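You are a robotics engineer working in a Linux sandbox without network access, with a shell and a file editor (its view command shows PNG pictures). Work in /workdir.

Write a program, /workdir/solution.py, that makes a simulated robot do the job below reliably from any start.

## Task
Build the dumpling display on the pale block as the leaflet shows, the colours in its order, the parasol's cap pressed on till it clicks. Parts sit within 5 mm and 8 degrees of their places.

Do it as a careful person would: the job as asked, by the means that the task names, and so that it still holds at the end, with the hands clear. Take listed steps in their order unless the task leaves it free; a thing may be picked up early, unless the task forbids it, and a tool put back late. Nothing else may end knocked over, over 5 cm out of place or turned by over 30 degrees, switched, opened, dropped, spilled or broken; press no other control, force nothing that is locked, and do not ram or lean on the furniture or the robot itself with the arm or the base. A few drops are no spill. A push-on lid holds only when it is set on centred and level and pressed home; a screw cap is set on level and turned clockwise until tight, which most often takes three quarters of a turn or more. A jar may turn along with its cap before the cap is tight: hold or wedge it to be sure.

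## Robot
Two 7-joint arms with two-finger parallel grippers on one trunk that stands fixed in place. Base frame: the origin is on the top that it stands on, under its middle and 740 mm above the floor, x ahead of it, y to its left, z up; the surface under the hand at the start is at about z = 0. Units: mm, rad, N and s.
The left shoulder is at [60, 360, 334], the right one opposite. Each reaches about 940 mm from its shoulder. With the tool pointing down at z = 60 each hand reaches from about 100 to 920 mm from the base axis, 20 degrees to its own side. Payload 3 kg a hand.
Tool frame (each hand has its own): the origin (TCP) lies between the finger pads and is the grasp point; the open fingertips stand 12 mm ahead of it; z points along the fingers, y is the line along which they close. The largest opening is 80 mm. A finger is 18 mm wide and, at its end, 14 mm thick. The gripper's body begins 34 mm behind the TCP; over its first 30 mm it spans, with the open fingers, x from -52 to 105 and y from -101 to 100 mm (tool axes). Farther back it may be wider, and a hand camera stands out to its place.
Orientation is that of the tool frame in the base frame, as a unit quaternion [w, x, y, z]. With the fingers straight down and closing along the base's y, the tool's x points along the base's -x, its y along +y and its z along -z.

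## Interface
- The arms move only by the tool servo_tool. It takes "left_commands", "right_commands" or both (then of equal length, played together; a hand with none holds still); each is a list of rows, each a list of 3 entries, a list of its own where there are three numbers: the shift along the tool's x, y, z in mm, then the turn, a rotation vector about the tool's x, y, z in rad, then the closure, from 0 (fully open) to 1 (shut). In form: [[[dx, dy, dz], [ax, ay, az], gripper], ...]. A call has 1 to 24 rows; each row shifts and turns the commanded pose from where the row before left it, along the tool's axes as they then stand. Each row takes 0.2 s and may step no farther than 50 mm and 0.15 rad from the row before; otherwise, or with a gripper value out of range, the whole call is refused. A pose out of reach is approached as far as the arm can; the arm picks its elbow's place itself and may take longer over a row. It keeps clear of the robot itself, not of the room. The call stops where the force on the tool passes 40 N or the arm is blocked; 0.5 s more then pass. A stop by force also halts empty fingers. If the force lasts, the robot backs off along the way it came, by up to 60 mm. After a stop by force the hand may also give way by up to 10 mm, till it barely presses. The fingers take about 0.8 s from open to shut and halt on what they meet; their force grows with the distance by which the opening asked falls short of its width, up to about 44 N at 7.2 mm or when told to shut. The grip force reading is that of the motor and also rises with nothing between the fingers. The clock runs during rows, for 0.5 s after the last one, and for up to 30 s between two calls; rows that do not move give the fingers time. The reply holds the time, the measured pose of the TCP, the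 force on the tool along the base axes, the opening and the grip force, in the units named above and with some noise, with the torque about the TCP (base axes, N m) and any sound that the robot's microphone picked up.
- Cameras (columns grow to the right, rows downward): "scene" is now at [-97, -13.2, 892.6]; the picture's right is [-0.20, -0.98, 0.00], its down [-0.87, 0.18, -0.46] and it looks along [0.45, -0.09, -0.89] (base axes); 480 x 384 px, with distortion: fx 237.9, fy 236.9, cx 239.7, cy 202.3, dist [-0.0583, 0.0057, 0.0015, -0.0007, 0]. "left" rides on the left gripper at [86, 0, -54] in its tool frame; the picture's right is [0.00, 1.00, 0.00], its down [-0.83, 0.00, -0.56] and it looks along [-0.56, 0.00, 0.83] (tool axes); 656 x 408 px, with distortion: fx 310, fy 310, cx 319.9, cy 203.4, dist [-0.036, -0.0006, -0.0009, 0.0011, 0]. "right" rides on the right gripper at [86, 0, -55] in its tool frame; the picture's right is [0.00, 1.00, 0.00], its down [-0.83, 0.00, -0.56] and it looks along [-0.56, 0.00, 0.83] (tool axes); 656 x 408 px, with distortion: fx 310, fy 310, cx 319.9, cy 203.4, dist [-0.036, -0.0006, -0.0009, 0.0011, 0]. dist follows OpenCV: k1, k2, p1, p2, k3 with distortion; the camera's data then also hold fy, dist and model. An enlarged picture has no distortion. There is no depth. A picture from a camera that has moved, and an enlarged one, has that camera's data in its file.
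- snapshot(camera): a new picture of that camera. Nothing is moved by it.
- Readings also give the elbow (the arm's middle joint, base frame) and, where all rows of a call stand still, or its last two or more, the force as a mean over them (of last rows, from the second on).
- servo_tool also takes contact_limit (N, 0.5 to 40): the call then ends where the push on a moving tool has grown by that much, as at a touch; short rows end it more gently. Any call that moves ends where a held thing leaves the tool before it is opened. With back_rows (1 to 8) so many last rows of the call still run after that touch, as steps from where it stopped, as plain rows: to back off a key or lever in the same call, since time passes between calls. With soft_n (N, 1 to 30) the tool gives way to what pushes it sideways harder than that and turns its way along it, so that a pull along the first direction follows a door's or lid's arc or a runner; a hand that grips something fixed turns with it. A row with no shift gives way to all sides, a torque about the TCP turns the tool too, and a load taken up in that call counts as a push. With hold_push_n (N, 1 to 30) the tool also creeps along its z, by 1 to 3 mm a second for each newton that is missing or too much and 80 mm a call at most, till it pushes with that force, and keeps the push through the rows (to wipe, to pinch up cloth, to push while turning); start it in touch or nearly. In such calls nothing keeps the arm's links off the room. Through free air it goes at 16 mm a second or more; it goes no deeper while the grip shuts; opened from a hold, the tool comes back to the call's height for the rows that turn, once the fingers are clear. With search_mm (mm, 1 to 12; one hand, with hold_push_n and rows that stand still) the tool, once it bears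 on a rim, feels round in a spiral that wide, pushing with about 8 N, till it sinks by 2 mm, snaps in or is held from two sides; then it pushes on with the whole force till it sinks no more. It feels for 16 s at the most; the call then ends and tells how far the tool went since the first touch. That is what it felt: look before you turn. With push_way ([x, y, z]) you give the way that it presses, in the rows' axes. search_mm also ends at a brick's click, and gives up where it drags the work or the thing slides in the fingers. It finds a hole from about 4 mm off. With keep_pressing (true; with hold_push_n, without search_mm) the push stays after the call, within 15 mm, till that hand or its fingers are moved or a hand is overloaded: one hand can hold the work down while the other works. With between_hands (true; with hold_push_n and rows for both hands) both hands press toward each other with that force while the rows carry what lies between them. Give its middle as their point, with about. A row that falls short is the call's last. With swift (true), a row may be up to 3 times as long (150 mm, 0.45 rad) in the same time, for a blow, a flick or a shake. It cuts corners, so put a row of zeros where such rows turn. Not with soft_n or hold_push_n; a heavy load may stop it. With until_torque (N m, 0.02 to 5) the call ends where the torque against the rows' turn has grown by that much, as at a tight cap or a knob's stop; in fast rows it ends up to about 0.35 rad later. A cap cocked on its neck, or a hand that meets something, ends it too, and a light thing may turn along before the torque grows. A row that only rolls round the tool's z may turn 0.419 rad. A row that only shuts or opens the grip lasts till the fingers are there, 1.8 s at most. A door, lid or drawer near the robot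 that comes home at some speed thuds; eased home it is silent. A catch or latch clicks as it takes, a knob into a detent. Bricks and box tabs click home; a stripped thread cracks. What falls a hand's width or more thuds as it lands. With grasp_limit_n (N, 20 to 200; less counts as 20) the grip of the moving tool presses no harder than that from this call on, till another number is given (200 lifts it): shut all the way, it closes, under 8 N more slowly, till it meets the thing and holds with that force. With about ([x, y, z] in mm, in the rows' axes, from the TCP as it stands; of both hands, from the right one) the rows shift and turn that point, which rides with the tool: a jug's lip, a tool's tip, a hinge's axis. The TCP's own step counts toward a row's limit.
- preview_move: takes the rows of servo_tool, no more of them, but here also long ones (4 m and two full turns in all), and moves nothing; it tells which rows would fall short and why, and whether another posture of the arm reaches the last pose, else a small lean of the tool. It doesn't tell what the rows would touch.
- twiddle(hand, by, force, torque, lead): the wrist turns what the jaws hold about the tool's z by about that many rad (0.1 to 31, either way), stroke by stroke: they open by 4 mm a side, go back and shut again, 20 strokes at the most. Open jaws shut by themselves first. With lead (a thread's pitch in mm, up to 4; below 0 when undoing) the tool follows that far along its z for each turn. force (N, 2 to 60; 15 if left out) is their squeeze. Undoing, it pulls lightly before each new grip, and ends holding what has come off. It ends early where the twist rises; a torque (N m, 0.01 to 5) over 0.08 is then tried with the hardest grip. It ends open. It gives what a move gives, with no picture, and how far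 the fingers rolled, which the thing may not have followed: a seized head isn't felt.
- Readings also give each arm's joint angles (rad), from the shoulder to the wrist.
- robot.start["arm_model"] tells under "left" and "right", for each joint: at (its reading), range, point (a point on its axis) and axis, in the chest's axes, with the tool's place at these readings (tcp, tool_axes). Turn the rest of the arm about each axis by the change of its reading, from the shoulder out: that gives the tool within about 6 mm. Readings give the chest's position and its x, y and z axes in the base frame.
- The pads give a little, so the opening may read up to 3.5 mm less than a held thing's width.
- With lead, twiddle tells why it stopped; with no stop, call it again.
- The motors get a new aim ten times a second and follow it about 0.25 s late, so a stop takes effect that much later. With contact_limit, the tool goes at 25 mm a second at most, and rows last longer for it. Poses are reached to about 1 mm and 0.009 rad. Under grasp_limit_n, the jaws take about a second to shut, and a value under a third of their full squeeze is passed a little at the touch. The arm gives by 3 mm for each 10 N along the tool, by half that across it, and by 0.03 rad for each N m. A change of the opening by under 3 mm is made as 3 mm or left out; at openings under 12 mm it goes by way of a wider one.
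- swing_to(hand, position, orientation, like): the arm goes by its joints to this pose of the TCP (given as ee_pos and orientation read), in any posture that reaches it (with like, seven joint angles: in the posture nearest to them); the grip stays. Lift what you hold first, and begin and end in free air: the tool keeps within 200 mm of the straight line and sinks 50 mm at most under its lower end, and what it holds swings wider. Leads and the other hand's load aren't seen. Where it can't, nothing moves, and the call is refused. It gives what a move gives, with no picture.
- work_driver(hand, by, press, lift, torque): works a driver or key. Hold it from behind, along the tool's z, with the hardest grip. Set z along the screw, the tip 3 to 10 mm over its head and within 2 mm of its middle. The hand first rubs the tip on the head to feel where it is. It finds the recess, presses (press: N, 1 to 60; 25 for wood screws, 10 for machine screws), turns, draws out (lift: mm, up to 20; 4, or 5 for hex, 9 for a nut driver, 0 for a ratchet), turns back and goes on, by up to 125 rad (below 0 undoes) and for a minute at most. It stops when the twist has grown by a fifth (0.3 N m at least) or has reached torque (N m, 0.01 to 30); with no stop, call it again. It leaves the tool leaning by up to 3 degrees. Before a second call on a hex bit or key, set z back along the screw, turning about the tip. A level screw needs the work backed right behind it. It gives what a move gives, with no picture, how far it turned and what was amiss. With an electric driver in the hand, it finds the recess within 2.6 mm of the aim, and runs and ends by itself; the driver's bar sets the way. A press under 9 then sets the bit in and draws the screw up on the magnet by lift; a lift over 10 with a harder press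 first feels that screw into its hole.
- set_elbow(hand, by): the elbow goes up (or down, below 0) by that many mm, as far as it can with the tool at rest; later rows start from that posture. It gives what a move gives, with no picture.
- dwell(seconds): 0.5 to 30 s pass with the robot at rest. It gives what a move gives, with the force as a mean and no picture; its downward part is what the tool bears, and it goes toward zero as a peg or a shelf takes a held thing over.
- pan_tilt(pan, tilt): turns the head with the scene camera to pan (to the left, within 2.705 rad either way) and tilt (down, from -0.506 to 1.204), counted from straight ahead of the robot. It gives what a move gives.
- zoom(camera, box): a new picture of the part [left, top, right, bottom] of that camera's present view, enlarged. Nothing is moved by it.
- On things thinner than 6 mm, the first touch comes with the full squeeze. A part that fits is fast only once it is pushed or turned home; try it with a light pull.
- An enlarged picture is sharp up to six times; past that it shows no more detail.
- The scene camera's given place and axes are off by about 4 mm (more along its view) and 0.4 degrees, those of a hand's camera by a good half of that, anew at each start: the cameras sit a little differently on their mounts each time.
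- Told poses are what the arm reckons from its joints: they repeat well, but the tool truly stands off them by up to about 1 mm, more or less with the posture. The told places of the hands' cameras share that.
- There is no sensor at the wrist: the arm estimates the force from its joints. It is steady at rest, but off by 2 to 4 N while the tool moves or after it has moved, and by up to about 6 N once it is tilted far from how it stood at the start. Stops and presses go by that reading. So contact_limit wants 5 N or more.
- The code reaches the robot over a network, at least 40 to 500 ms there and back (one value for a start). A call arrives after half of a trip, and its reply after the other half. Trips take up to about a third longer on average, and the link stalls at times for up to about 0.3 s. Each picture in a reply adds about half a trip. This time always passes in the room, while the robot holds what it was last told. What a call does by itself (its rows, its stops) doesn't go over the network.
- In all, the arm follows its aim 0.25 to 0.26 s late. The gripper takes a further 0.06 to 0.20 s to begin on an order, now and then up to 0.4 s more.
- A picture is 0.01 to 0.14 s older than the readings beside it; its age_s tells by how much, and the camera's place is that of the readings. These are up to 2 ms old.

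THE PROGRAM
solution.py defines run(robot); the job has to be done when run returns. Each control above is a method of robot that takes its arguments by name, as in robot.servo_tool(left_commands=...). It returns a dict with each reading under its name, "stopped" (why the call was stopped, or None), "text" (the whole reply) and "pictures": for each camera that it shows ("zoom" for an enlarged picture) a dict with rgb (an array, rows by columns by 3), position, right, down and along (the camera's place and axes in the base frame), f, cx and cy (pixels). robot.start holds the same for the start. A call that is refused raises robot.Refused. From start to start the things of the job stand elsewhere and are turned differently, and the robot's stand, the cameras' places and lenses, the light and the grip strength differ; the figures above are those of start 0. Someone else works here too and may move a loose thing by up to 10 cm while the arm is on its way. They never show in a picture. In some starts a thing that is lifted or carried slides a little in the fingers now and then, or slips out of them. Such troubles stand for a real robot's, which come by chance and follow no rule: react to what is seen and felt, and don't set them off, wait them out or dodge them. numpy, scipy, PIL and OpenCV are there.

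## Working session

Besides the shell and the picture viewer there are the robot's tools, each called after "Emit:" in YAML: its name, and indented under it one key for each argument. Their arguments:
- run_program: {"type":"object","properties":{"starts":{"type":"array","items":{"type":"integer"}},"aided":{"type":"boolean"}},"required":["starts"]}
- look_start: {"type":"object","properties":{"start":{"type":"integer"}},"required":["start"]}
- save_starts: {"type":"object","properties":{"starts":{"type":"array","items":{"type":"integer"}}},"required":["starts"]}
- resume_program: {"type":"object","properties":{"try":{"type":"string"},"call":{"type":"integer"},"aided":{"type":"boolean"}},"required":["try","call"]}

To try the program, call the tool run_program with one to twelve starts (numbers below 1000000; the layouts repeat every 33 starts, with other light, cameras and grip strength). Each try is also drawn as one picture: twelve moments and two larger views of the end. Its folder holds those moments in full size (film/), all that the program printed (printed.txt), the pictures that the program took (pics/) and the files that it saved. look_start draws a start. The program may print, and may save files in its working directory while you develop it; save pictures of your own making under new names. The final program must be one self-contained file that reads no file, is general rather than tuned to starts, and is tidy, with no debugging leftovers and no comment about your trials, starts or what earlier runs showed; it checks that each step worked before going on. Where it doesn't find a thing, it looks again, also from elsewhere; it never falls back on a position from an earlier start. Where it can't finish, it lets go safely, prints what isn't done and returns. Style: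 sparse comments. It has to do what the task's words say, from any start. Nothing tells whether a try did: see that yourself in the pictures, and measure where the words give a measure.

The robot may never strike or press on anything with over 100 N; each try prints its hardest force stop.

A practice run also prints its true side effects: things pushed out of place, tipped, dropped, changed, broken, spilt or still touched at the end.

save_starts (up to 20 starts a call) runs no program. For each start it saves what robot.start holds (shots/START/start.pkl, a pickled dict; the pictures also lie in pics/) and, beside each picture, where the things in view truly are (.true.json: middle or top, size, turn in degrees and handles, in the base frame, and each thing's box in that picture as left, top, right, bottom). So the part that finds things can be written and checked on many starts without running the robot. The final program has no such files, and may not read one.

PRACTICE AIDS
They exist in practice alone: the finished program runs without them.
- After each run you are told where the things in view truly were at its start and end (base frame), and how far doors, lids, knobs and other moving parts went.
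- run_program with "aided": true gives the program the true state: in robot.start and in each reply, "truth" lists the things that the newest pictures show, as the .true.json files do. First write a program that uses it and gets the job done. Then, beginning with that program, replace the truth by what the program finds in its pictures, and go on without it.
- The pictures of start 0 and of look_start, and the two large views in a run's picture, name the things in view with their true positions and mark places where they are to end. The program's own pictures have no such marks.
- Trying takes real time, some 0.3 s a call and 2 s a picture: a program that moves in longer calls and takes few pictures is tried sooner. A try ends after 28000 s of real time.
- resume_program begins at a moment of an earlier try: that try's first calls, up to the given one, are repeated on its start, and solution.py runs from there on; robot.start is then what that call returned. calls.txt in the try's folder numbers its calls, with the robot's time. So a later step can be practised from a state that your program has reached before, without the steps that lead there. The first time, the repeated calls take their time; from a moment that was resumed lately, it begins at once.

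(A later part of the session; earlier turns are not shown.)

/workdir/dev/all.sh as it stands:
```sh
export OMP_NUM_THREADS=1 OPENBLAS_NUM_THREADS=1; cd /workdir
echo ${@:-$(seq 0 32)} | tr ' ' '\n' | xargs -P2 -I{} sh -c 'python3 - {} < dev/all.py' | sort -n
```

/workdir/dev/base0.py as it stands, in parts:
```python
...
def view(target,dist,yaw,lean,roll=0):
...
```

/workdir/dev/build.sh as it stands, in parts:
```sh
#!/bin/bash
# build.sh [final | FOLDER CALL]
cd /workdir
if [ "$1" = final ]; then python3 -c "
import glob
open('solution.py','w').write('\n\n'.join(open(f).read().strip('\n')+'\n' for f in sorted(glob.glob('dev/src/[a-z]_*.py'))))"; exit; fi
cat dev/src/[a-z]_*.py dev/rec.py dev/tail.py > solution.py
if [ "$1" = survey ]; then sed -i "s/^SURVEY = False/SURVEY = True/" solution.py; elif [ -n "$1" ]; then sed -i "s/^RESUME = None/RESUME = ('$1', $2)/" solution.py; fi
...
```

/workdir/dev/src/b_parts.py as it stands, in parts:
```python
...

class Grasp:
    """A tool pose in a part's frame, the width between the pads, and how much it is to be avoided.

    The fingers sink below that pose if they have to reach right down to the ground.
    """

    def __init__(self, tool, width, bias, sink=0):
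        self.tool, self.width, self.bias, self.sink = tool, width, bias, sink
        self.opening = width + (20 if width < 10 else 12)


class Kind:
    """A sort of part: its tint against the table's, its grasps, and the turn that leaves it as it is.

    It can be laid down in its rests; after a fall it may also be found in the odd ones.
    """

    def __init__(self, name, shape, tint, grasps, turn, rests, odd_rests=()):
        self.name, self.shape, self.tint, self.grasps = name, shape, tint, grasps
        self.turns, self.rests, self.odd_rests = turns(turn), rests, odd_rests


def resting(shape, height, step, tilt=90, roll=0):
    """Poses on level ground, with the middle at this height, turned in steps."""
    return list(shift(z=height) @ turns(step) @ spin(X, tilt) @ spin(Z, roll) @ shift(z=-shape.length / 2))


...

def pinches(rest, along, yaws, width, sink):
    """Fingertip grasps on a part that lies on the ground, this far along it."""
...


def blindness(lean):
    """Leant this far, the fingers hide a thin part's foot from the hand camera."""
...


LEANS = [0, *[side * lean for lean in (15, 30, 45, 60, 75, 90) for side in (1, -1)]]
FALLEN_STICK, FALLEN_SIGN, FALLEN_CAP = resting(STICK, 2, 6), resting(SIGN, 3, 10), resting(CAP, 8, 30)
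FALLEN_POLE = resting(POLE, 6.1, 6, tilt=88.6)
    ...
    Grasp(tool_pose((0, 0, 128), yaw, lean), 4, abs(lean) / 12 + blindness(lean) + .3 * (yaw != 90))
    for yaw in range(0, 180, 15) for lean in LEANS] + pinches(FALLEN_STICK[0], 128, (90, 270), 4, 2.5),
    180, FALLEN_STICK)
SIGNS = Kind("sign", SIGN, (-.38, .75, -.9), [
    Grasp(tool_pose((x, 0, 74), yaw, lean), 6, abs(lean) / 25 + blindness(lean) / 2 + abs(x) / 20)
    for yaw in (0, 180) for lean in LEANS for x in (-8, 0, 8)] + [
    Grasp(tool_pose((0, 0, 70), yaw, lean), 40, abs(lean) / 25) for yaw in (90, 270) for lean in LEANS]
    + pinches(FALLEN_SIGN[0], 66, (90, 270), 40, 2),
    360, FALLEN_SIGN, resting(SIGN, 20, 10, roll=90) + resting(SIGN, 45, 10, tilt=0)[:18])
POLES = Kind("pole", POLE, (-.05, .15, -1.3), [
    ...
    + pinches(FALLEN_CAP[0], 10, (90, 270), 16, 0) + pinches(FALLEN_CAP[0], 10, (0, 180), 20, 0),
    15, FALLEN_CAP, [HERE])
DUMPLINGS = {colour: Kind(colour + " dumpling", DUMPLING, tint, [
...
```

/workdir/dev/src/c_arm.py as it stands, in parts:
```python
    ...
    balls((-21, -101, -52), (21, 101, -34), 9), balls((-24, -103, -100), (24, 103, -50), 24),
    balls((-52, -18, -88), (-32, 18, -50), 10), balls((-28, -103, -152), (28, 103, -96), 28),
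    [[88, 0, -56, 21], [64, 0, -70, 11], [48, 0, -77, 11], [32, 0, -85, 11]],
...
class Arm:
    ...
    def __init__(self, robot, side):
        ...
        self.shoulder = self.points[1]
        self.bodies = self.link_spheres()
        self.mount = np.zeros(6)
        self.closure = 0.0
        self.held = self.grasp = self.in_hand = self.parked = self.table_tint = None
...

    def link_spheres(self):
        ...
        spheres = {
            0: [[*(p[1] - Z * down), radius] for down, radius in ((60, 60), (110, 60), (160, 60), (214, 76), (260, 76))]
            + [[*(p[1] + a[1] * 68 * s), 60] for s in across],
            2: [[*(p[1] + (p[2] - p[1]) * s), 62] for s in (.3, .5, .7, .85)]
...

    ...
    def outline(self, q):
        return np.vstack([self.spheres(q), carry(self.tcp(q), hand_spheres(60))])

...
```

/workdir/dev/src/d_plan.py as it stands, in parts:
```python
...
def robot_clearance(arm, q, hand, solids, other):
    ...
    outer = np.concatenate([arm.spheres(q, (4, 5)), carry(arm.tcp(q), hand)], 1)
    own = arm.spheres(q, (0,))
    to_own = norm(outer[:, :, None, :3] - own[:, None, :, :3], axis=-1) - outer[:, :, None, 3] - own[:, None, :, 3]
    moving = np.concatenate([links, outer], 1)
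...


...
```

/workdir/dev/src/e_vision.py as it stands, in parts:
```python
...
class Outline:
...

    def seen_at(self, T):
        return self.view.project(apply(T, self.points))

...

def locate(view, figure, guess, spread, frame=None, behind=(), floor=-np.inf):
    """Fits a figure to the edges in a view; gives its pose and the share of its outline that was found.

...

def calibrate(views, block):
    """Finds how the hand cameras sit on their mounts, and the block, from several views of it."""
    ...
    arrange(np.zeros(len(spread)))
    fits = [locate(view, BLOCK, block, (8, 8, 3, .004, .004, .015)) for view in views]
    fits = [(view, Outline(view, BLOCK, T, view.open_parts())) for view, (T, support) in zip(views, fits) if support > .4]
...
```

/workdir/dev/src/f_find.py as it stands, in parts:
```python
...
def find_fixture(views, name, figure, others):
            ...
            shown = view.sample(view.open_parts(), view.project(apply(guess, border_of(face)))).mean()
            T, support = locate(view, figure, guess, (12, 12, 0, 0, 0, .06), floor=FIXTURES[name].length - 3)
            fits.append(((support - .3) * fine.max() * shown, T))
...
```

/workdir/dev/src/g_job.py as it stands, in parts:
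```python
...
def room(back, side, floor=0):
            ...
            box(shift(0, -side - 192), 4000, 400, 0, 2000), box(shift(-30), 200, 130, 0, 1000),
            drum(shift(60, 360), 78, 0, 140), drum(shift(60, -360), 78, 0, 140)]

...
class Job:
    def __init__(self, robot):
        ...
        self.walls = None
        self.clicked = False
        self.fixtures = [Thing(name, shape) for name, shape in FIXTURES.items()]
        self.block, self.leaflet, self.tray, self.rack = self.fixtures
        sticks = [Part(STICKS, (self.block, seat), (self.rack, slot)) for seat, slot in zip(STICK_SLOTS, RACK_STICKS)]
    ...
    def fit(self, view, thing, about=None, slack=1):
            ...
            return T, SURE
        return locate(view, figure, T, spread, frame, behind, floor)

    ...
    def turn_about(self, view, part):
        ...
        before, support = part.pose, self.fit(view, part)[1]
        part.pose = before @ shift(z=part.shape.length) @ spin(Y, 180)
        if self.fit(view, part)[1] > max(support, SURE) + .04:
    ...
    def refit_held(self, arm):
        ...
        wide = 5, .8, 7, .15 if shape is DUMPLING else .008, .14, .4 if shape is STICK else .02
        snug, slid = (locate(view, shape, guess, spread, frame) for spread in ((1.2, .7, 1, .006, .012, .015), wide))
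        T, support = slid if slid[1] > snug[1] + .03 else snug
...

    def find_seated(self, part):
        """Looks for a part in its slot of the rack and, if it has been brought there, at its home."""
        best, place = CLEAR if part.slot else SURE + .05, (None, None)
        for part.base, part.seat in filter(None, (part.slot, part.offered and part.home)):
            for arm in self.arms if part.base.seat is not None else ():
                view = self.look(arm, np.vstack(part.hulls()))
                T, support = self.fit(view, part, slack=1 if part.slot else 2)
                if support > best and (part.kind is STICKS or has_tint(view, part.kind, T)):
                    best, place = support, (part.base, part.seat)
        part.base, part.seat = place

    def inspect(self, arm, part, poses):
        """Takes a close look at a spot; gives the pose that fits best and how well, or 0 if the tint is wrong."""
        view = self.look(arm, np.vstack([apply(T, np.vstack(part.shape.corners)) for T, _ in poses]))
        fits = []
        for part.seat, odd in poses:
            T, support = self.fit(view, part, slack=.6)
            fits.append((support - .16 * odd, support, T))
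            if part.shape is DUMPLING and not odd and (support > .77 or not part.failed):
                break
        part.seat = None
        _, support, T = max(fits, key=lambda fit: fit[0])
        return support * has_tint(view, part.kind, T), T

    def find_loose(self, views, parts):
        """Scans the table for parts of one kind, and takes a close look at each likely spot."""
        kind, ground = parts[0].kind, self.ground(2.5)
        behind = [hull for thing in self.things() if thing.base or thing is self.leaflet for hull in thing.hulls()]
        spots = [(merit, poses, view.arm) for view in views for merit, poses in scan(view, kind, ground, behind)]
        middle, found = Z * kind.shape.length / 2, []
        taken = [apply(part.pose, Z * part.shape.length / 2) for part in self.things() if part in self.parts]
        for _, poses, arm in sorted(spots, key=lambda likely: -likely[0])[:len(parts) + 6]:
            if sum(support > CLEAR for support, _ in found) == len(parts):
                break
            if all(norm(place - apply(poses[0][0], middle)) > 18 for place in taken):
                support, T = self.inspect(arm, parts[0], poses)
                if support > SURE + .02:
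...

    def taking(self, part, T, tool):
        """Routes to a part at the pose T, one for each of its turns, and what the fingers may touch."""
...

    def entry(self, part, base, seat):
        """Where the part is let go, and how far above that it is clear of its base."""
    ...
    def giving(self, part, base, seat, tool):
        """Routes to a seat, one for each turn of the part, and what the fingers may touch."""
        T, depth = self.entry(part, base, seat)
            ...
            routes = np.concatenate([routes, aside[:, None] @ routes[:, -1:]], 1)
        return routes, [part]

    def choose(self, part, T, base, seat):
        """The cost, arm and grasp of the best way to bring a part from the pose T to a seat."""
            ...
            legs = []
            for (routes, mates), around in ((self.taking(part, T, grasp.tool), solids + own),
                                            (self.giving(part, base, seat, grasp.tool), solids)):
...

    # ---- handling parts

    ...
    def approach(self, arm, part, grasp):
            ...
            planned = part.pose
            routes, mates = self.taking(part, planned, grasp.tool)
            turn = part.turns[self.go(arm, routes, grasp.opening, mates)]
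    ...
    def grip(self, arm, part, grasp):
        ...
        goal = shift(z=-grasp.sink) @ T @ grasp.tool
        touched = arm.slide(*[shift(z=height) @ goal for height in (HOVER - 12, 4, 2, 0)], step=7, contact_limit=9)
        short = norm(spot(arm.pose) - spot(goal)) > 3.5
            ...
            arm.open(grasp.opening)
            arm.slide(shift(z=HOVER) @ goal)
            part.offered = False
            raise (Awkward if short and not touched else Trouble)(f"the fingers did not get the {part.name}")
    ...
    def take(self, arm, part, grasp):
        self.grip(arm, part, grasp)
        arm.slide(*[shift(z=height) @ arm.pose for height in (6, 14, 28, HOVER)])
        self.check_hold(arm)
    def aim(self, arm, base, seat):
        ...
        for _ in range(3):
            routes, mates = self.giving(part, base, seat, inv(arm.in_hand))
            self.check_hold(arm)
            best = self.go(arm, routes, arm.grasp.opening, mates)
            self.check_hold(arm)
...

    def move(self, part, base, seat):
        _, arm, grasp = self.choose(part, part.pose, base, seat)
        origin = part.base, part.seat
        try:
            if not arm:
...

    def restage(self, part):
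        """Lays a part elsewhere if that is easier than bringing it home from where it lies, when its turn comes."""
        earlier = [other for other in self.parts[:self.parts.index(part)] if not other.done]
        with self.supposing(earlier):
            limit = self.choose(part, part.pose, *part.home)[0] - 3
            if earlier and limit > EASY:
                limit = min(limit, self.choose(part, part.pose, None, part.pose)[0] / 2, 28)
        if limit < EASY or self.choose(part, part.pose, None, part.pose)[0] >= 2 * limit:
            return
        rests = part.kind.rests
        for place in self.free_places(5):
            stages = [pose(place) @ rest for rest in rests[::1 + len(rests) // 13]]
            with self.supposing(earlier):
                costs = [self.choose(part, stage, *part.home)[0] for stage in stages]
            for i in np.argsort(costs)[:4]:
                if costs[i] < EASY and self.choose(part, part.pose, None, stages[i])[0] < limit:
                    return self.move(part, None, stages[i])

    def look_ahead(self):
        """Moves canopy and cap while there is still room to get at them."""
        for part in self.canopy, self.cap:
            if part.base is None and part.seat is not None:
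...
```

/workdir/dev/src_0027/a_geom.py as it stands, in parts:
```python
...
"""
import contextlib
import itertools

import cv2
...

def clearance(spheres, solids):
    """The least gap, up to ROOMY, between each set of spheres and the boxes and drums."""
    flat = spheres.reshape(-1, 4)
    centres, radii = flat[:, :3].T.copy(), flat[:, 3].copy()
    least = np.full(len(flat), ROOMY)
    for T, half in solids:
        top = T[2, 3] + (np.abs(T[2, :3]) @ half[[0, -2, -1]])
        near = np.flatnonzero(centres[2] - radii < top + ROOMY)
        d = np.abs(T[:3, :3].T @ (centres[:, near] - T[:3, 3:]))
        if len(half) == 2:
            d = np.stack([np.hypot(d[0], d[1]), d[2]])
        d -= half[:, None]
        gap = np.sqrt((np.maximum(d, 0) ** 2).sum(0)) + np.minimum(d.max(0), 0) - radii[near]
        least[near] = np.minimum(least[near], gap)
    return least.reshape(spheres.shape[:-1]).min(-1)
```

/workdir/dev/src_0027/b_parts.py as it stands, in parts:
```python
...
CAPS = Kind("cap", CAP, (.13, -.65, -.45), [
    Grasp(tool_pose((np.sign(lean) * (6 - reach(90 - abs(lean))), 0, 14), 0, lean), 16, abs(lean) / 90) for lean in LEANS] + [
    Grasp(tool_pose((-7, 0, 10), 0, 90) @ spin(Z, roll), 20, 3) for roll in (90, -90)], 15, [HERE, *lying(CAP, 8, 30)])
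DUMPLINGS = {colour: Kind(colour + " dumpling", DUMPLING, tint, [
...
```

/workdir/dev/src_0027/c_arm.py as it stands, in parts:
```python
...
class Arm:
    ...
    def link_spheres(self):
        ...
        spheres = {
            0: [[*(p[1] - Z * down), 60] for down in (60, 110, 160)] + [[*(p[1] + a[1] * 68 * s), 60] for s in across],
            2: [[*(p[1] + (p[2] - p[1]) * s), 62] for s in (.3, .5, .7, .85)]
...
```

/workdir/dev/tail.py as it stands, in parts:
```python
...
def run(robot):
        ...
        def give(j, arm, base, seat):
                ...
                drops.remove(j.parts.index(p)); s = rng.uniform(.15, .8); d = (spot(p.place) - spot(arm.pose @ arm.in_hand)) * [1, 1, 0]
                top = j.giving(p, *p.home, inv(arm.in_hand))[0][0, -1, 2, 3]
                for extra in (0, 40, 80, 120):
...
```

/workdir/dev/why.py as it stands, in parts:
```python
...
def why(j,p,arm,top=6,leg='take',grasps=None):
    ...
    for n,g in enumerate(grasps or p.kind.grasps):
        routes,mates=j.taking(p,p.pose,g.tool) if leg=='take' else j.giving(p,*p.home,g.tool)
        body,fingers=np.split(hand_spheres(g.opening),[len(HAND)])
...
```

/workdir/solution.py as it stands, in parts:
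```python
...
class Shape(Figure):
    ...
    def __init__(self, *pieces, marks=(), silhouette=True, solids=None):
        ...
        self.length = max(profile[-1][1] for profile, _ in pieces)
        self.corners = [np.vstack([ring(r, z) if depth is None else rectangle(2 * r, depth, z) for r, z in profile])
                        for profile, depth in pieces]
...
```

View /tmp/o.png

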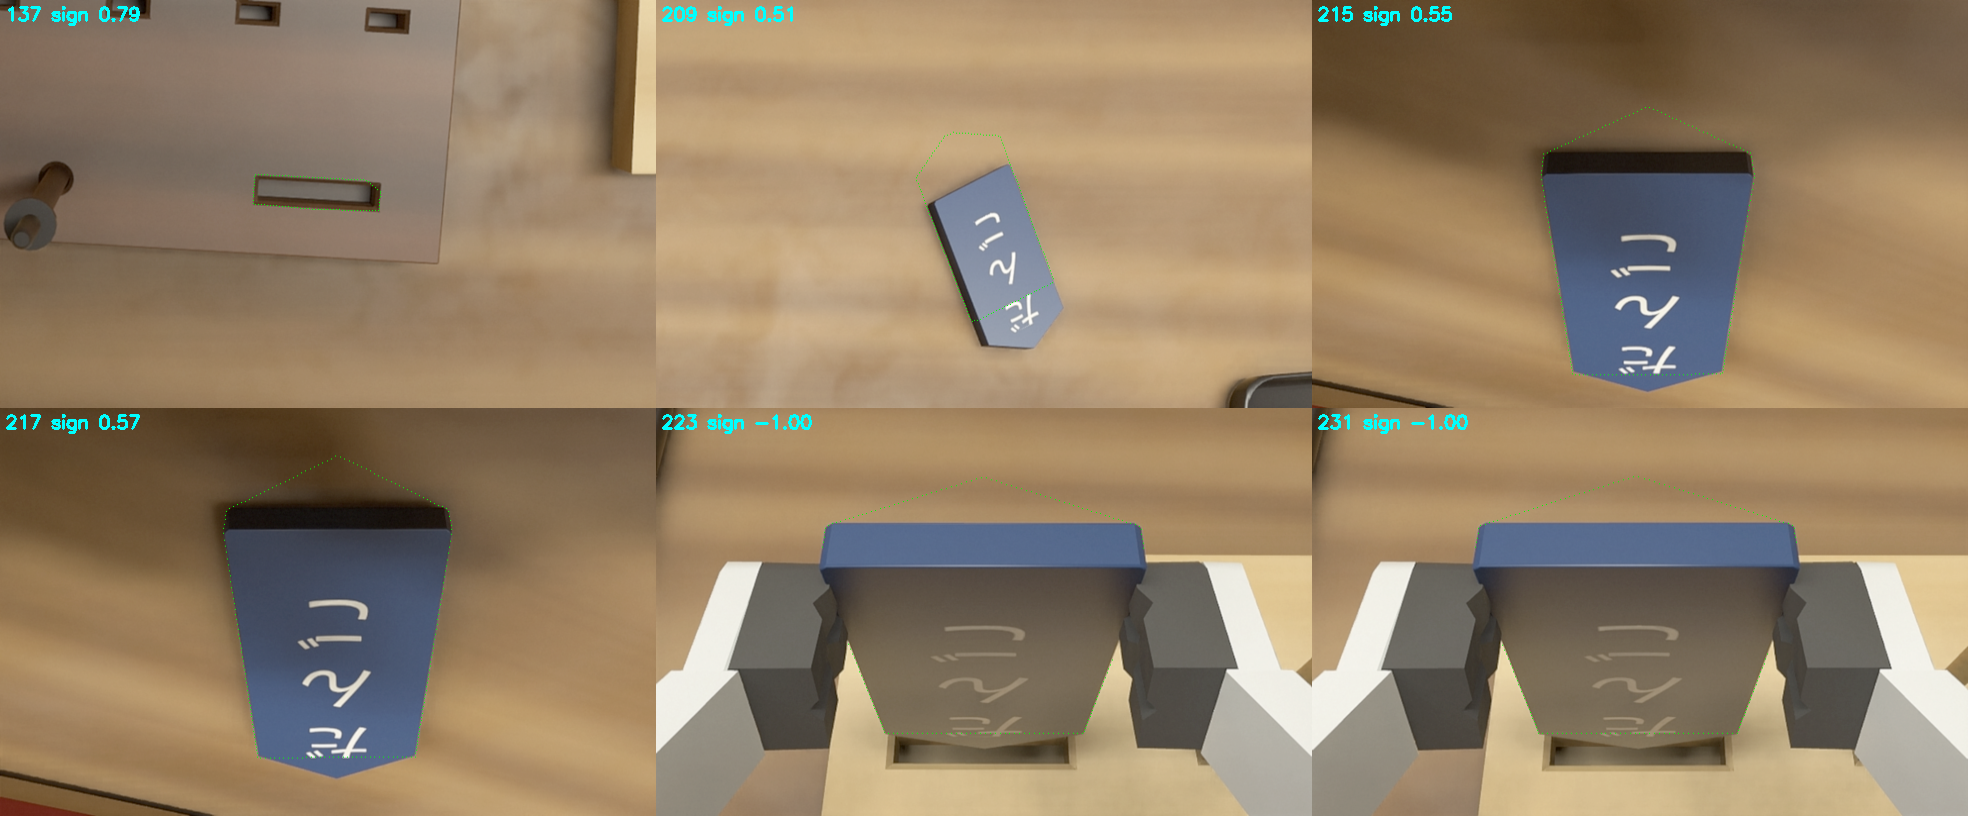

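```bash
cd /workdir; cp -r dev/src dev/src_0240; python3 - <<'E'
from dev.ed import *
sub(B,'class Grasp:','class Kind:','''class Grasp:
    """A tool pose in a part's frame, the width between the pads, and how much it is to be avoided."""
    sink = 0

    def __init__(self, tool, width, bias):
        self.tool, self.width, self.bias = tool, width, bias
        self.opening = width + (20 if width < 10 else 12)

    def withdrawn(self, goal, distance):
        return shift(z=distance) @ goal


class Pinch(Grasp):
    """A fingertip grasp, this far along a part that lies on the ground; for a thin one the fingers sink right down."""

    def __init__(self, rest, along, yaw, lean, width, sink=0):
        foot = inv(rest) @ pose(apply(rest, Z * along) * [1, 1, 0])
        tool = tool_pose((-7 * np.sin(np.radians(lean)), 0, max(reach(lean), heel(lean)) + 2), 0, lean)
        super().__init__(foot @ spin(Z, yaw) @ tool, width, 4 + abs(lean) / 20)
        self.sink = sink

    def withdrawn(self, goal, distance):
        return goal @ shift(z=-distance)


''')
sub(B,'def pinches(','def blindness(','''def heel(lean):
    """How far the gripper's body reaches below the TCP, on the side away from the camera."""
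    return -52.3 * np.sin(np.radians(lean)) - 45.4 * np.cos(np.radians(lean))


''')
rep(B,'FALLEN_STICK, FALLEN_SIGN,','PINCHES = list(itertools.product((90, 270), (15, 0, -15, -30, -40, -50)))\nFALLEN_STICK, FALLEN_SIGN,')
rep(B,''' for lean in LEANS] + pinches(FALLEN_STICK[0], 128, (90, 270), 4, 2.5),
    180, FALLEN_STICK)''',''' for lean in LEANS] + [
    Pinch(FALLEN_STICK[0], 128, yaw, lean, 4, sink=2.5) for yaw, lean in PINCHES], 180, FALLEN_STICK)''')
sub(B,'SIGNS = Kind','    360, FALLEN_SIGN','''SIGNS = Kind("sign", SIGN, (-.38, .75, -.9), [
    Grasp(tool_pose((x, 0, z), yaw, lean), 6, abs(lean) / 25 + blindness(lean) / 2 + abs(x) / 20 + (z - 62) / 4)
    for yaw in (0, 180) for lean in LEANS for x in (-8, 0, 8) for z in (62, 74)] + [
    Grasp(tool_pose((0, 0, 66), yaw, lean), 40, abs(lean) / 25 + 2) for yaw in (90, 270) for lean in LEANS] + [
    Pinch(FALLEN_SIGN[0], 66, yaw, lean, 40, sink=2) for yaw, lean in PINCHES],
''')
rep(B,''' for lean in LEANS]
    + pinches(FALLEN_POLE[0], 168, (90, 270), 6, 0), 15''',''' for lean in LEANS] + [
    Pinch(FALLEN_POLE[0], 168, yaw, lean, 6) for yaw, lean in PINCHES], 15''')
rep(B,''' for lean in LEANS]
    + pinches(FALLEN_CAP[0], 10, (90, 270), 16, 0) + pinches(FALLEN_CAP[0], 10, (0, 180), 20, 0),''',''' for lean in LEANS]
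    + [Pinch(FALLEN_CAP[0], 10, yaw, lean, 20 if yaw in (0, 180) else 16)
       for yaw in (0, 90, 180, 270) for lean in (22, 0, -15, -30, -40, -50, -54)],''')
rep(C,'balls((-52, -18, -88), (-32, 18, -50), 10), balls(','balls((-52, -18, -88), (-32, 18, -45), 10), balls((-53, -18, -53), (-45, 18, -45), 4),\n    balls(')
sub(G,'    def taking(','    def entry(','''    def taking(self, part, T, grasp):
        """Routes to a part at the pose T, one for each of its turns, and what the fingers may touch."""
        goals = T @ part.turns @ grasp.tool
        return np.stack([grasp.withdrawn(goals, distance) for distance in (0, HOVER / 2, HOVER)], 1), [part]

''')
rep(G,'self.taking(part, T, grasp.tool)','self.taking(part, T, grasp)')
rep(G,'self.taking(part, planned, grasp.tool)','self.taking(part, planned, grasp)')
rep(G,'arm.slide(*[shift(z=height) @ goal for height in (HOVER - 12, 4, 2, 0)], step=7','arm.slide(*[grasp.withdrawn(goal, left) for left in (HOVER - 12, 4, 2, 0)], step=7')
rep(G,'arm.slide(shift(z=HOVER) @ goal)\n            part.offered','arm.slide(grasp.withdrawn(goal, HOVER))\n            part.offered')
rep(G,'arm.slide(*[shift(z=height) @ arm.pose for height in (6, 14, 28, HOVER)])','arm.slide(*[grasp.withdrawn(arm.pose, distance) for distance in (6, 14, 28, HOVER)])')
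E
sed -i 's/j.taking(p,p.pose,g.tool)/j.taking(p,p.pose,g)/' dev/why.py; cat dev/all.py; dev/build.sh; head -20 dev/lib.py
```

```text
import sys; sys.path.insert(0,'/workdir')
from dev.lay import *
def fake_move(j,p,base,seat):
    c,a,g=j.choose(p,p.pose,base,seat); k=j.parts.index(p)
    if c>9 or k>17 or not base: j.out+=f"{k}{'>' if not base else ''}{a.side[0].upper() if a else '-'}{gname(g)}:{c:.0f} "
    if not a: raise Hopeless('x')
    p.base,p.seat=base,seat
Job.move=fake_move
for st in map(int,sys.argv[1:]):
    j=layout(st); t0=time.time(); j.out=f'{st}: '
    try:
        for _, parts in itertools.groupby(j.parts, lambda part: part.shape):
            j.look_ahead()
            for p in parts: j.install(p)
    except Hopeless: pass
    print(j.out,round(time.time()-t0),'s',flush=True)
import sys,glob,pickle,time,json,types
sys.path.insert(0,'/workdir/dev')
for f in sorted(glob.glob('/workdir/dev/src/[a-z]_*.py')): exec(compile(open(f).read(),f,'exec'))
from mont import mont
np.set_printoptions(precision=2,suppress=True,linewidth=170)
class Rb:
    def __init__(s,start): s.start=start
def views_of(run,start=None):
    s,log=pickle.load(open(glob.glob(f'/workdir/runs/{run:03d}_start{"*" if start is None else start}/log.pkl')[0],'rb'))[:2]
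    arms={k:Arm(Rb(s),k) for k in('left','right')}; V={}
    for i,(n,k,r,t) in enumerate(log):
        if isinstance(r,str): continue
        if 'left_ee_pos' in r:
            for a in arms.values(): a.read(r)
        for c,p in r['pictures'].items():
            V[i+1]=(dict(p,rgb=cv2.imdecode(p['rgb'],1)),k.get('camera'),{k:(a.pose,a.width) for k,a in arms.items()},c)
    def get(i):
        p,cam,st,c=V[i]; a=arms.get(cam)
        if a: a.pose,a.width=st[cam]
        return View(p,a)
```

```bash
cd /workdir; sed -i 's/if c>9 or k>17 or not base:/if c>9 or k>15 or not base:/; s/{gname(g)}:{c:.0f} "/{gname(g)}{"d" if g and k==16 and g.tool[2,3]<65 else ""}:{c:.0f} "/' dev/all.py; sed -i "s/\"d\" if g and k==16 and g.tool\[2,3\]<65 else \"\"/'d' if g and k==16 and g.tool[2,3]<65 else ''/" dev/all.py; time dev/all.sh 16 18 25 26 13 11
```

```text
Still running in the background as job /tmp/bash_jobs.1000/e5e43643ebb3 (pid 17375).
```

```bash
ps aux | grep 'python3 -' | grep -v grep | cut -c1-120; nproc; uptime
```

```text
agent    17382  0.0  0.0   3660  2412 ?        S    02:26   0:00 xargs -P2 -I{} sh -c python3 - {} < dev/all.py
agent    17583  0.0  0.1   5260  4196 ?        S    02:40   0:00 sh -c python3 - 11 < dev/all.py
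2
 02:41:53 up  9:17,  0 users,  load average: 1.37, 1.69, 1.25
```

```bash
cat /tmp/bash_jobs.1000/e5e43643ebb3/stdout; cd /workdir; OMP_NUM_THREADS=1 python3 - <<'E' 2>&1 | head -40
import sys; sys.path.insert(0,'/workdir')
from dev.lay import *
import cProfile,pstats
j=layout(18); upto(j,16)
def f():
    p=j.parts[16]; t=time.time(); print(j.choose(p,p.pose,*p.home)[0],time.time()-t)
    upto(j,19); p=j.cap; t=time.time(); print(j.choose(p,p.pose,*p.home)[0],time.time()-t)
cProfile.run('f()','/tmp/p'); pstats.Stats('/tmp/p').sort_stats('tottime').print_stats(12)
E
```

```text
11: 1L30:10 2L30:12 3L30:26 5R15:9 11R15:10 14L-52:19 15L-45:12 16L30:17 17R-30:4 18R-30:4 19>R-30:10 19R60:4  109 s
13: 7L-45:13 16R-30:8 17R0:1 18R-45:7 19L-75:9  40 s
16: 16R15:8 17R0:2 18R-45:6 19-:inf  131 s
18: 16R-30:8 17R0:2 18R-30:5 19>L-59:20 19R60:4  798 s
25: 12L-45:10 16R-30:9 17R0:2 18R-45:6 19>R-79:20 19R60:4  139 s
26: 5R15:10 16R-30:8 17R0:1 18R-30:5 19L40:20  486 s
8.061010350967738 1.5302355289459229
inf 1.4660625457763672
Sun Dec 27 02:42:22 2026    /tmp/p

         1492925 function calls (1471620 primitive calls) in 2.997 seconds

   Ordered by: internal time
   List reduced from 187 to 12 due to restriction <12>

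   ncalls  tottime  percall  cumtime  percall filename:lineno(function)
     1101    1.846    0.002    2.536    0.002 /workdir/dev/src/a_geom.py:113(clearance)
   105673    0.173    0.000    0.173    0.000 {method 'reduce' of 'numpy.ufunc' objects}
    50367    0.055    0.000    0.055    0.000 {method 'nonzero' of 'numpy.ndarray' objects}
      538    0.030    0.000    0.059    0.000 /workdir/dev/src/g_job.py:85(solids)
42990/21685    0.028    0.000    0.028    0.000 /workdir/dev/src/g_job.py:28(pose)
     1275    0.026    0.000    0.029    0.000 /workdir/dev/src/a_geom.py:71(apply)
       37    0.025    0.001    0.178    0.005 /workdir/dev/src/c_arm.py:73(solve)
      498    0.023    0.000    0.025    0.000 /workdir/dev/src/c_arm.py:55(links)
```

```bash
cd /workdir; python3 - <<'E'
from dev.ed import *
sub(A,'def clearance(',None,'''def clearance(spheres, solids):
    """The least gap, up to ROOMY, between each set of spheres and the boxes and drums."""
    flat = spheres.reshape(-1, 4)
    centres, radii = flat[:, :3].T.copy(), flat[:, 3].copy()
    least = np.full(len(flat), ROOMY)
    poses = np.array([T for T, _ in solids])
    extents = (np.abs(poses[:, :3, :3]) @ np.array([half[[0, -2, -1], None] for _, half in solids]))[..., 0] + ROOMY
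    lows, highs = spot(poses) - extents, spot(poses) + extents
    for k in np.flatnonzero(((lows < (centres + radii).max(1)) & (highs > (centres - radii).min(1))).all(1)):
        T, half = solids[k]
        close = np.flatnonzero(centres[2] - radii < highs[k, 2])
        d = np.abs(T[:3, :3].T @ (centres[:, close] - T[:3, 3:]))
        if len(half) == 2:
            d = np.stack([np.hypot(d[0], d[1]), d[2]])
        d -= half[:, None]
        gap = np.sqrt((np.maximum(d, 0) ** 2).sum(0)) + np.minimum(d.max(0), 0) - radii[close]
        least[close] = np.minimum(least[close], gap)
    return least.reshape(spheres.shape[:-1]).min(-1)
''')
rep(C,'''            0: [[*(p[1] - Z * down), radius] for down, radius in ((60, 60), (110, 60), (160, 60), (214, 76), (260, 76))]
            + [[*(p[1] + a[1] * 68 * s), 60] for s in across],''','''            0: [[*(p[1] - Z * down), 60] for down in (60, 110, 160)] + [[*(p[1] + a[1] * 68 * s), 60] for s in across],''')
rep(C,"        self.bodies = self.link_spheres()\n","        self.bodies = self.link_spheres()\n        self.foot = np.array([[*(self.shoulder + X * 28 - Z * down), 56] for down in (160, 214, 260)])\n")
rep(C,"np.vstack([self.spheres(q), carry(self.tcp(q), hand_spheres(60))])","np.vstack([self.spheres(q), self.foot[1:] + [-24, 0, 0, 20], carry(self.tcp(q), hand_spheres(60))])")
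rep(D,"    own = arm.spheres(q, (0,))\n","    own = np.concatenate([arm.spheres(q, (0,)), np.tile(arm.foot, (len(q), 1, 1))], 1)\n")
rep(G,"            drum(shift(60, 360), 78, 0, 140), drum(shift(60, -360), 78, 0, 140)]","            *[drum(shift(60, y), radius, 0, top) for y in (360, -360) for radius, top in ((77, 70), (66, 140))]]")
sub(G,'    def choose(','    # ---- handling','''    def leg(self, part, grasp, routes, solids):
        """How crowded the hand is along these routes at best, and a function for the further cost with an arm."""
        key = grasp, routes.tobytes(), np.round([T for T, _ in solids], 1).tobytes()
        if key not in self.legs:
            rough = tightness(routes, grasp.opening, solids, self.solids([part]))
            self.legs[key] = rough.min(), functools.cache(
                lambda arm: rate(arm, routes, rough - rough.min(), solids, self.other(arm).parked)[0].min())
        return self.legs[key]

    def choose(self, part, T, base=None, seat=None):
        """The cost, arm and grasp of the best way to bring a part from the pose T to a seat, or just to lift it."""
        best = np.inf, None, None
        solids = self.solids([part])
        own = [(T @ piece, half) for piece, half in part.shape.solids]
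        arms = sorted(self.arms, key=lambda arm: norm(spot(T) - arm.shoulder))
        options = [(grasp.bias + 3 * k + sum(1.5 + 3 * (g is grasp) for a, g in part.failed if a is arm), arm, grasp)
                   for k, arm in enumerate(arms) for grasp in part.kind.grasps if not (base and grasp.askew)]
        for cost, arm, grasp in sorted(options, key=lambda option: option[0]):
            if cost > best[0] - 2:
                break
            legs = [self.leg(part, grasp, self.taking(part, T, grasp), solids + own)]
            if seat is not None and cost + legs[0][0] < best[0]:
                legs.append(self.leg(part, grasp, self.giving(part, base, seat, grasp.tool), solids))
            cost += sum(crowded for crowded, _ in legs)
            for _, strain in legs:
                cost += strain(arm) if cost < best[0] - 1 else np.inf
            if cost < best[0]:
                best = cost, arm, grasp
        return best

''')
rep(G,'''        """Routes to a part at the pose T, one for each of its turns, and what the fingers may touch."""''','''        """Routes to a part at the pose T, one for each of its turns."""''')
rep(G,"for distance in (0, HOVER / 2, HOVER)], 1), [part]","for distance in (0, HOVER / 2, HOVER)], 1)")
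rep(G,'''one for each turn of the part, and what the fingers may touch."""''','''one for each turn of the part."""''')
rep(G,"        return routes, [part]\n","        return routes\n")
rep(G,'''            routes, mates = self.taking(part, planned, grasp)
            turn = part.turns[self.go(arm, routes, grasp.opening, mates)]''','''            turn = part.turns[self.go(arm, self.taking(part, planned, grasp), grasp.opening, [part])]''')
rep(G,"routes, mates = self.giving(part, base, seat, inv(arm.in_hand))","routes = self.giving(part, base, seat, inv(arm.in_hand))")
rep(G,"best = self.go(arm, routes, arm.grasp.opening, mates)","best = self.go(arm, routes, arm.grasp.opening)")
rep(G,"        self.clicked = False\n","        self.clicked = False\n        self.legs = {}\n")
rep(G,"    def move(self, part, base, seat):\n        _, arm, grasp = self.choose(part, part.pose, base, seat)\n","    def move(self, part, base, seat):\n        _, arm, grasp = self.choose(part, part.pose, base, seat)\n        self.legs.clear()\n")
rep(A,"import contextlib\n","import contextlib\nimport functools\n")
sub(G,'    def restage(','    def look_ahead(','''    def restage(self, part):
        """Lays a part elsewhere if that is easier than bringing it home from where it lies, when its turn comes."""
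        earlier = [other for other in self.parts[:self.parts.index(part)] if not other.done]
        with self.supposing(earlier):
            direct = self.choose(part, part.pose, *part.home)[0]
            if direct < EASY + 3:
                return
            later = self.choose(part, part.pose)[0]
        now = self.choose(part, part.pose)[0]
        if now >= direct - 5 or earlier and now >= later - 3:
            return
        rests = part.kind.rests
        for place in self.free_places(5):
            stages = [pose(place) @ rest for rest in rests[::1 + len(rests) // 13]]
            with self.supposing(earlier):
                costs = [self.choose(part, stage, *part.home)[0] for stage in stages]
            for i in np.argsort(costs)[:6]:
                if costs[i] < EASY and self.choose(part, part.pose, None, stages[i])[0] < min(now + 7, direct - 3):
                    return self.move(part, None, stages[i])

''')
rep(B,"    sink = 0\n","    sink, askew = 0, False\n")
rep(B,"width, 4 + abs(lean) / 20)\n        self.sink = sink","width, 4 + abs(lean) / 20 + 7 * (yaw % 90 > 0))\n        self.sink, self.askew = sink, yaw % 90 > 0")
sub(B,"    + [Pinch(FALLEN_CAP[0]","    15, FALLEN_CAP",'''    + [Pinch(FALLEN_CAP[0], 10, yaw, lean, (20, 22, 21, 16, 21, 22)[yaw // 30 % 6])
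       for yaw in range(0, 360, 30) for lean in (22, 0, -15, -30, -40, -50, -54)],
''')
E
sed -i 's/routes,mates=j.taking/routes=j.taking/' dev/why.py; sed -i 's/inv(arm.in_hand))\[0\]\[0, -1, 2, 3\]/inv(arm.in_hand))[0, -1, 2, 3]/' dev/tail.py; sed -i "s/^def gname(g): .*/def gname(g): return (f'p{angle(g.tool[:3,2],-FALLEN_CAP[0][2,:3]):.0f}' + 'x'*g.askew + ('e' if g.width==20 else '') if isinstance(g,Pinch) else f'{np.degrees(np.arctan2(-g.tool[2,0],-g.tool[2,2])):.0f}'+('e' if g.width==40 else '')) if g else ''/" dev/lay.py; sed -i 's/    p.base,p.seat=base,seat$/    p.base,p.seat=base,seat; j.legs.clear()/' dev/all.py; time timeout 560 dev/all.sh 16 18 25 26 13 11
```

```text
11: 1L30:10 2L30:12 3L30:26 5R15:9 11R15:10 14R30:21 15R15:12 16L30:17 17R-30:4 18R-30:4 19>Rp30e:10 19R60:4  48 s
13: 7L-45:14 16R-30:8 17R0:1 18R-45:6 19L-75:9  22 s
16: 16R15:8 17R0:2 18R-45:6 19Rp54:27  32 s
18: 16R-30:8 17R0:2 18R-30:5 19>Lp30e:20 19R60:4  44 s
25: 12L-45:10 16R-30:9 17R0:2 18R-45:6 19>Rp54e:22 19R60:4  38 s
26: 5R15:10 16R-30:8 17R0:1 18R-30:5 19Lp50:20  39 s
real	2m14.050s
user	3m43.519s
sys	0m2.008s
```

```bash
cd /workdir; OMP_NUM_THREADS=1 python3 - <<'E' 2>&1 | cut -c1-170
import sys; sys.path.insert(0,'/workdir')
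from dev.why import *
for n in (16,18,25,26):
    j=layout(n); p=j.cap; print(n,spot(p.pose).round(),p.pose[:3,2].round(1),'rack',spot(j.rack.pose).round(),'canopy',spot(j.canopy.pose).round()); upto(j,19)
    for a in j.arms[::-1]:
        why(j,p,a,3)
    c,a,g=j.choose(p,p.pose); print('lift',round(c),a.side,gname(g))
E
```

```text
16 [ 111. -444.    8.] [ 0.9 -0.3  0. ] rack [ 456. -441.    0.] canopy [ 218. -256.    0.]
right min,body,fing,room,robot,slack,grasp,turn [ 2.78  2.78  3.28 30.    6.2   0.12 82.    0.  ] [-0.8  0.4  0.1  2.9 -0.4  0.8  0.1] tilt 54 [ 126. -449.   18.]
right min,body,fing,room,robot,slack,grasp,turn [ 1.52  6.56  2.01 28.18  1.52  0.11 81.    0.  ] [-1.4  0.4  0.5  2.9 -0.7  0.9  0.3] tilt 50 [ 126. -449.   17.]
right min,body,fing,room,robot,slack,grasp,turn [-1.1   6.56  2.01  5.92 -1.1   0.11 74.    0.  ] [-1.4  0.4  0.4  2.9 -0.3  0.8  0.2] tilt 50 [ 124. -452.   17.]
left min,body,fing,room,robot,slack,grasp,turn [-74.7   -6.05  -3.67  -1.55 -74.7    0.16  10.     5.  ] [ 1.1  1.6  1.   0.7 -0.8  1.1 -2. ] tilt 21 [ 125. -447.   16.]
lift 26 right p54
18 [ 191. -379.    8.] [-0.7  0.7  0. ] rack [ 378. -332.    0.] canopy [ 186. -194.    0.]
right min,body,fing,room,robot,slack,grasp,turn [ 4.26  6.56  2.01  5.03  4.26  0.15 60.    0.  ] [-0.7  0.5  0.7  2.9 -1.   1.   0.4] tilt 50 [ 187. -368.   17.]
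right min,body,fing,room,robot,slack,grasp,turn [ 2.78  2.78  3.28 30.    8.4   0.19 47.    0.  ] [-0.3  0.4  0.1  2.8  0.   0.9  0. ] tilt 54 [ 189. -373.   18.]
right min,body,fing,room,robot,slack,grasp,turn [ 2.78  2.78  3.28 30.    8.45  0.18 54.    0.  ] [-0.   0.4  0.1  2.9 -0.2  0.9  0.1] tilt 54 [ 189. -370.   18.]
left min,body,fing,room,robot,slack,grasp,turn [ 5.02  6.56  2.01  5.06 22.59  0.52 60.    0.  ] [1.  1.  0.4 1.5 1.1 0.5 1. ] tilt 50 [ 187. -368.   17.]
left min,body,fing,room,robot,slack,grasp,turn [ 4.75  7.66  1.92  4.75  7.07  0.19 58.    0.  ] [0.9 1.1 0.5 1.5 0.  0.4 1.9] tilt 30 [ 186. -369.   17.]
left min,body,fing,room,robot,slack,grasp,turn [ 4.1  14.45  1.79  4.1  20.71  0.36 90.    0.  ] [ 0.7  1.4  1.   1.2 -0.7  0.9 -1.3] tilt 22 [ 186. -371.   16.]
lift 19 left p30e
25 [ 187. -387.    8.] [0.4 0.9 0. ] rack [ 387. -442.    0.] canopy [ 112. -183.    0.]
right min,body,fing,room,robot,slack,grasp,turn [ 5.01  6.55  2.   30.   11.07  0.16 53.    0.  ] [ 0.3  0.4 -0.6  2.9  0.8  1.  -0.3] tilt 50 [ 194. -382.   17.]
right min,body,fing,room,robot,slack,grasp,turn [ 5.01  6.55  2.   30.    8.94  0.16 60.    0.  ] [-0.4  0.3  0.1  2.9  0.1  0.8  0. ] tilt 50 [ 195. -380.   17.]
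right min,body,fing,room,robot,slack,grasp,turn [ 2.77  2.77  3.27 30.   16.48  0.16 54.    0.  ] [-0.6  0.4  0.1  2.9  0.4  0.8 -0. ] tilt 54 [ 194. -382.   18.]
left min,body,fing,room,robot,slack,grasp,turn [-0.42  0.98  2.   -0.42 18.8   0.62 73.    0.  ] [1.1 1.  0.3 1.4 0.8 0.6 1.3] tilt 40 [ 194. -375.   17.]
left min,body,fing,room,robot,slack,grasp,turn [-0.87  6.91  0.   -0.87  2.28  0.45 20.   23.  ] [ 0.8  1.3  0.9  1.3 -0.9  0.8 -1.3] tilt 12 [ 191. -377.   17.]
left min,body,fing,room,robot,slack,grasp,turn [-6.67  6.3  -2.67  0.54  2.35  0.35 27.   23.  ] [ 1.1  1.   0.3  1.5 -0.3  0.3 -1. ] tilt 19 [ 190. -375.   17.]
lift 20 right p54e
26 [ 175. -361.    8.] [0.5 0.9 0. ] rack [ 429. -296.    0.] canopy [ 174. -165.    0.]
right min,body,fing,room,robot,slack,grasp,turn [ 2.79  2.79  3.29  3.86  4.99  0.12 82.    0.  ] [ 0.4  0.4  0.1  2.9 -0.6  0.9  0.1] tilt 54 [ 183. -348.   18.]
right min,body,fing,room,robot,slack,grasp,turn [ 2.79  2.79  3.29 30.    4.68  0.18 68.    0.  ] [-0.1  0.4  0.1  2.9 -0.   0.9  0. ] tilt 54 [ 186. -353.   18.]
right min,body,fing,room,robot,slack,grasp,turn [ 2.79  2.79  3.29 30.    4.74  0.17 75.    0.  ] [ 0.2  0.4  0.1  2.9 -0.3  0.9  0.1] tilt 54 [ 185. -350.   18.]
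left min,body,fing,room,robot,slack,grasp,turn [ 5.06  6.58  2.03 23.14 19.65  0.29 81.    0.  ] [1.  1.  0.5 1.6 1.4 0.3 0.8] tilt 50 [ 183. -348.   17.]
left min,body,fing,room,robot,slack,grasp,turn [ 4.91  6.58  2.03  4.91 16.31  0.31 67.    0.  ] [1.1 1.3 0.1 0.8 0.7 1.4 0.9] tilt 50 [ 185. -353.   17.]
left min,body,fing,room,robot,slack,grasp,turn [ 4.53 14.46  1.81 30.    6.03  0.52 20.    0.  ] [ 0.9  1.2  0.7  1.2 -0.3  1.  -1.8] tilt 22 [ 183. -353.   17.]
lift 20 left p50
```

```bash
cd /workdir; python3 - <<'E'
from dev.ed import *
sub(E_,'def locate(','def calibrate(','''def locate(sights, figure, guess, spread, frame=None, floor=-np.inf):
    """Fits a figure to the edges in views; gives its pose and the share of its outline that was found.

    sights: for each view, the hulls that stand in its way.
    spread: how far the guess may be off (shift, then turn in rad) along the axes of frame.
    """
    frame = guess if frame is None else frame
    spread, local = np.array(spread, float), inv(frame) @ guess
    free = {view: view.open_parts(behind) for view, behind in sights.items()}

    def moved(x):
        return frame @ pose(x[..., :3] * spread[:3], x[..., 3:6] * spread[3:]) @ local

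    def outlines(T):
        lines = [Outline(view, figure, T, free[view], floor) for view in sights]
        return [line for line in lines if len(line.points) >= 8]

    def refine(x):
        x = np.r_[x, 0]
        for reach in (3, 2, 1.5):
            lines = outlines(moved(x))
            if not lines:
                return guess, 0., -1
            offsets, trust = np.hstack([line.view.edges(line.pixels, line.normals, reach) for line in lines])
            nudged = moved(x + .01 * np.eye(7)[:6])
            slopes = np.vstack([np.c_[line.slide(nudged).T * 100, line.outer * .5] for line in lines])
            offsets = offsets - slopes[:, 6] * x[6]
            step = robust_step(slopes, offsets, trust, x, reach)
            x = x + step
        found = trust * np.exp(-.5 * ((offsets - slopes @ step) / .7) ** 2)
        support = np.average(found, weights=np.hstack([line.weights for line in lines]))
        return moved(x), support, support - .004 * x @ x

    lines = [line.thinned(110) for line in outlines(guess)]
    if not lines:
        return guess, 0.
    swing = np.max([norm(line.seen_at(moved(np.eye(6))) - line.pixels, axis=2).mean(1) for line in lines], 0) + 1e-6
    rng = np.random.default_rng(0)
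    tries = rng.normal(size=(2500, 6)) * 1.3 * (spread > 0)
    for blur in (8, 4, 2, 1, 0):
        if blur > max(2, swing.max() / 4):
            continue
        pixels = [line.seen_at(moved(tries)) for line in lines]
        edged = np.hstack([line.view.edginess(uv, line.normals, blur) for line, uv in zip(lines, pixels)])
        merit = np.average(edged, 1, np.hstack([line.weights for line in lines]))
        order = np.argsort(.004 * (tries ** 2).sum(1) - merit)[:200]
        apart = cdist(*[np.hstack(pixels)[order].reshape(len(order), -1)] * 2) > (1.5 + blur) * np.sqrt(edged.shape[1])
        best = [0]
        for i in range(len(order)):
            if len(best) < min(3 + 4 * blur, 11) and apart[i, best].all():
                best.append(i)
        tries = tries[order[best]]
        if blur:
            scatter = np.minimum(.4, .7 * blur / swing) * (spread > 0)
            tries = np.vstack([tries, (tries + rng.normal(size=(90, 1, 6)) * scatter).reshape(-1, 6)])
    return max((refine(x) for x in tries), key=lambda fit: fit[2])[:2]


''')
rep(E_,'''    def seen_at(self, T):''','''    def thinned(self, count):
        some = np.linspace(0, len(self.points) - 1, min(count, len(self.points))).astype(int)
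        for name in "points", "outer", "pixels", "normals", "weights":
            setattr(self, name, getattr(self, name)[some])
        return self

    def seen_at(self, T):''')
rep(E_,"locate(view, BLOCK, block,","locate({view: ()}, BLOCK, block,")
rep(F,"locate(view, figure, guess, (12","locate({view: ()}, figure, guess, (12")
rep(G,"locate(view, figure, T, spread, frame, behind, floor)","locate({view: behind}, figure, T, spread, frame, floor)")
rep(G,"(locate(view, shape, guess, spread, frame) for spread in ((1.2, .7, 1, .006, .012, .015), wide))","(locate({view: ()}, shape, guess, spread, frame)\n                      for spread in ((1.2, .7, 1, .006, .012, .015), wide))")
sub(G,'    def find_seated(','    def inspect(','''    def find_seated(self, part):
        """Looks for a part in its slot of the rack and, if it has been brought there, at its home."""
        best, place = CLEAR if part.slot else SURE + .05, (None, None)
        for part.base, part.seat in filter(None, (part.slot, part.offered and part.home)):
            if part.base.seat is not None:
                views = [self.look(arm, np.vstack(part.hulls())) for arm in self.arms]
                fits = [(*self.fit(view, part, slack=1 if part.slot else 2), view) for view in views]
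                (_, doubt, _), (T, support, view) = sorted(fits, key=lambda fit: fit[1])
                if support > best and doubt > .33 and (part.kind is STICKS or has_tint(view, part.kind, T)):
                    best, place = support, (part.base, part.seat)
        part.base, part.seat = place

    def inspect_long(self, arm, part, poses):
        """The same from both hands, for a long part, which may lie either way round or lean on something."""
        shape, middle = part.shape, Z * part.shape.length / 2
        guesses = [guess for odd in (False, True) for guess in [(T, odd) for T, o in poses if o == odd][:3]]
        centre = apply(poses[0][0], middle)
        region = np.vstack([centre * [1, 1, 0] + ring(shape.length / 2 + 15, z) for z in (0, 50)])
        views = [self.look(viewer, region) for viewer in (arm, self.other(arm))]
        part.seat = poses[0][0]
        sights = {view: self.screens(view, [part]) for view in views}
        part.seat, fits = None, []
        for (T, odd), end in itertools.product(guesses, (HERE, shape.reversal)):
            centre = apply(T, middle)
            ray = unit(views[0].eye - centre)
            across = unit(np.cross(ray, T[:3, 2]))
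            along_ray = pose(centre, Rotation.from_matrix(np.c_[np.cross(across, ray), across, ray]).as_rotvec())
            level = pose(centre, Z * np.arctan2(T[1, 2], T[0, 2]))
            for frame, spread, doubt in ((level, (11, 4, .3, 0, 0, .1), .04 * odd),
                                         (along_ray, (11, 3, 16, .3 if shape is SIGN else .04, .25, .07), .08)):
                fitted, support = locate(sights, shape, T @ end, spread, frame)
                fits.append((support - doubt, support, fitted))
        _, support, T = max(fits, key=lambda fit: fit[0])
        return support * any(has_tint(view, part.kind, T) for view in views), T

''')
s=open(G).read(); i=s.index('    def inspect_long('); k=s.index('    def inspect(self'); l=s.index('    def find_loose(')
open(G,'w').write(s[:i]+s[k:l]+s[i:k]+s[l:])
rep(G,"support, T = self.inspect(arm, parts[0], poses)","support, T = (self.inspect_long if parts[0].slot else self.inspect)(arm, parts[0], poses)")
rep(G,"part.pose = before @ shift(z=part.shape.length) @ spin(Y, 180)","part.pose = before @ part.shape.reversal")
rep(B,"        self.corners = [np.vstack(","        self.reversal = shift(z=self.length) @ spin(Y, 180)\n        self.corners = [np.vstack(")
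E
dev/build.sh; ls runs | grep -E '^03[12]|025_start13'; grep -h DROP runs/031*/trace.txt | wc -l; cat runs/031_start12/solution.py | tail -30 | cut -c1-200 | grep -n -i -A12 'drops' | head -30
```

```text
025_start13
031_start12
031_start20
031_start28
032_start12
032_start20
032_start27
032_start28
032_start49
032_start51
032_start55
0grep: runs/031*/trace.txt: No such file or directory
```

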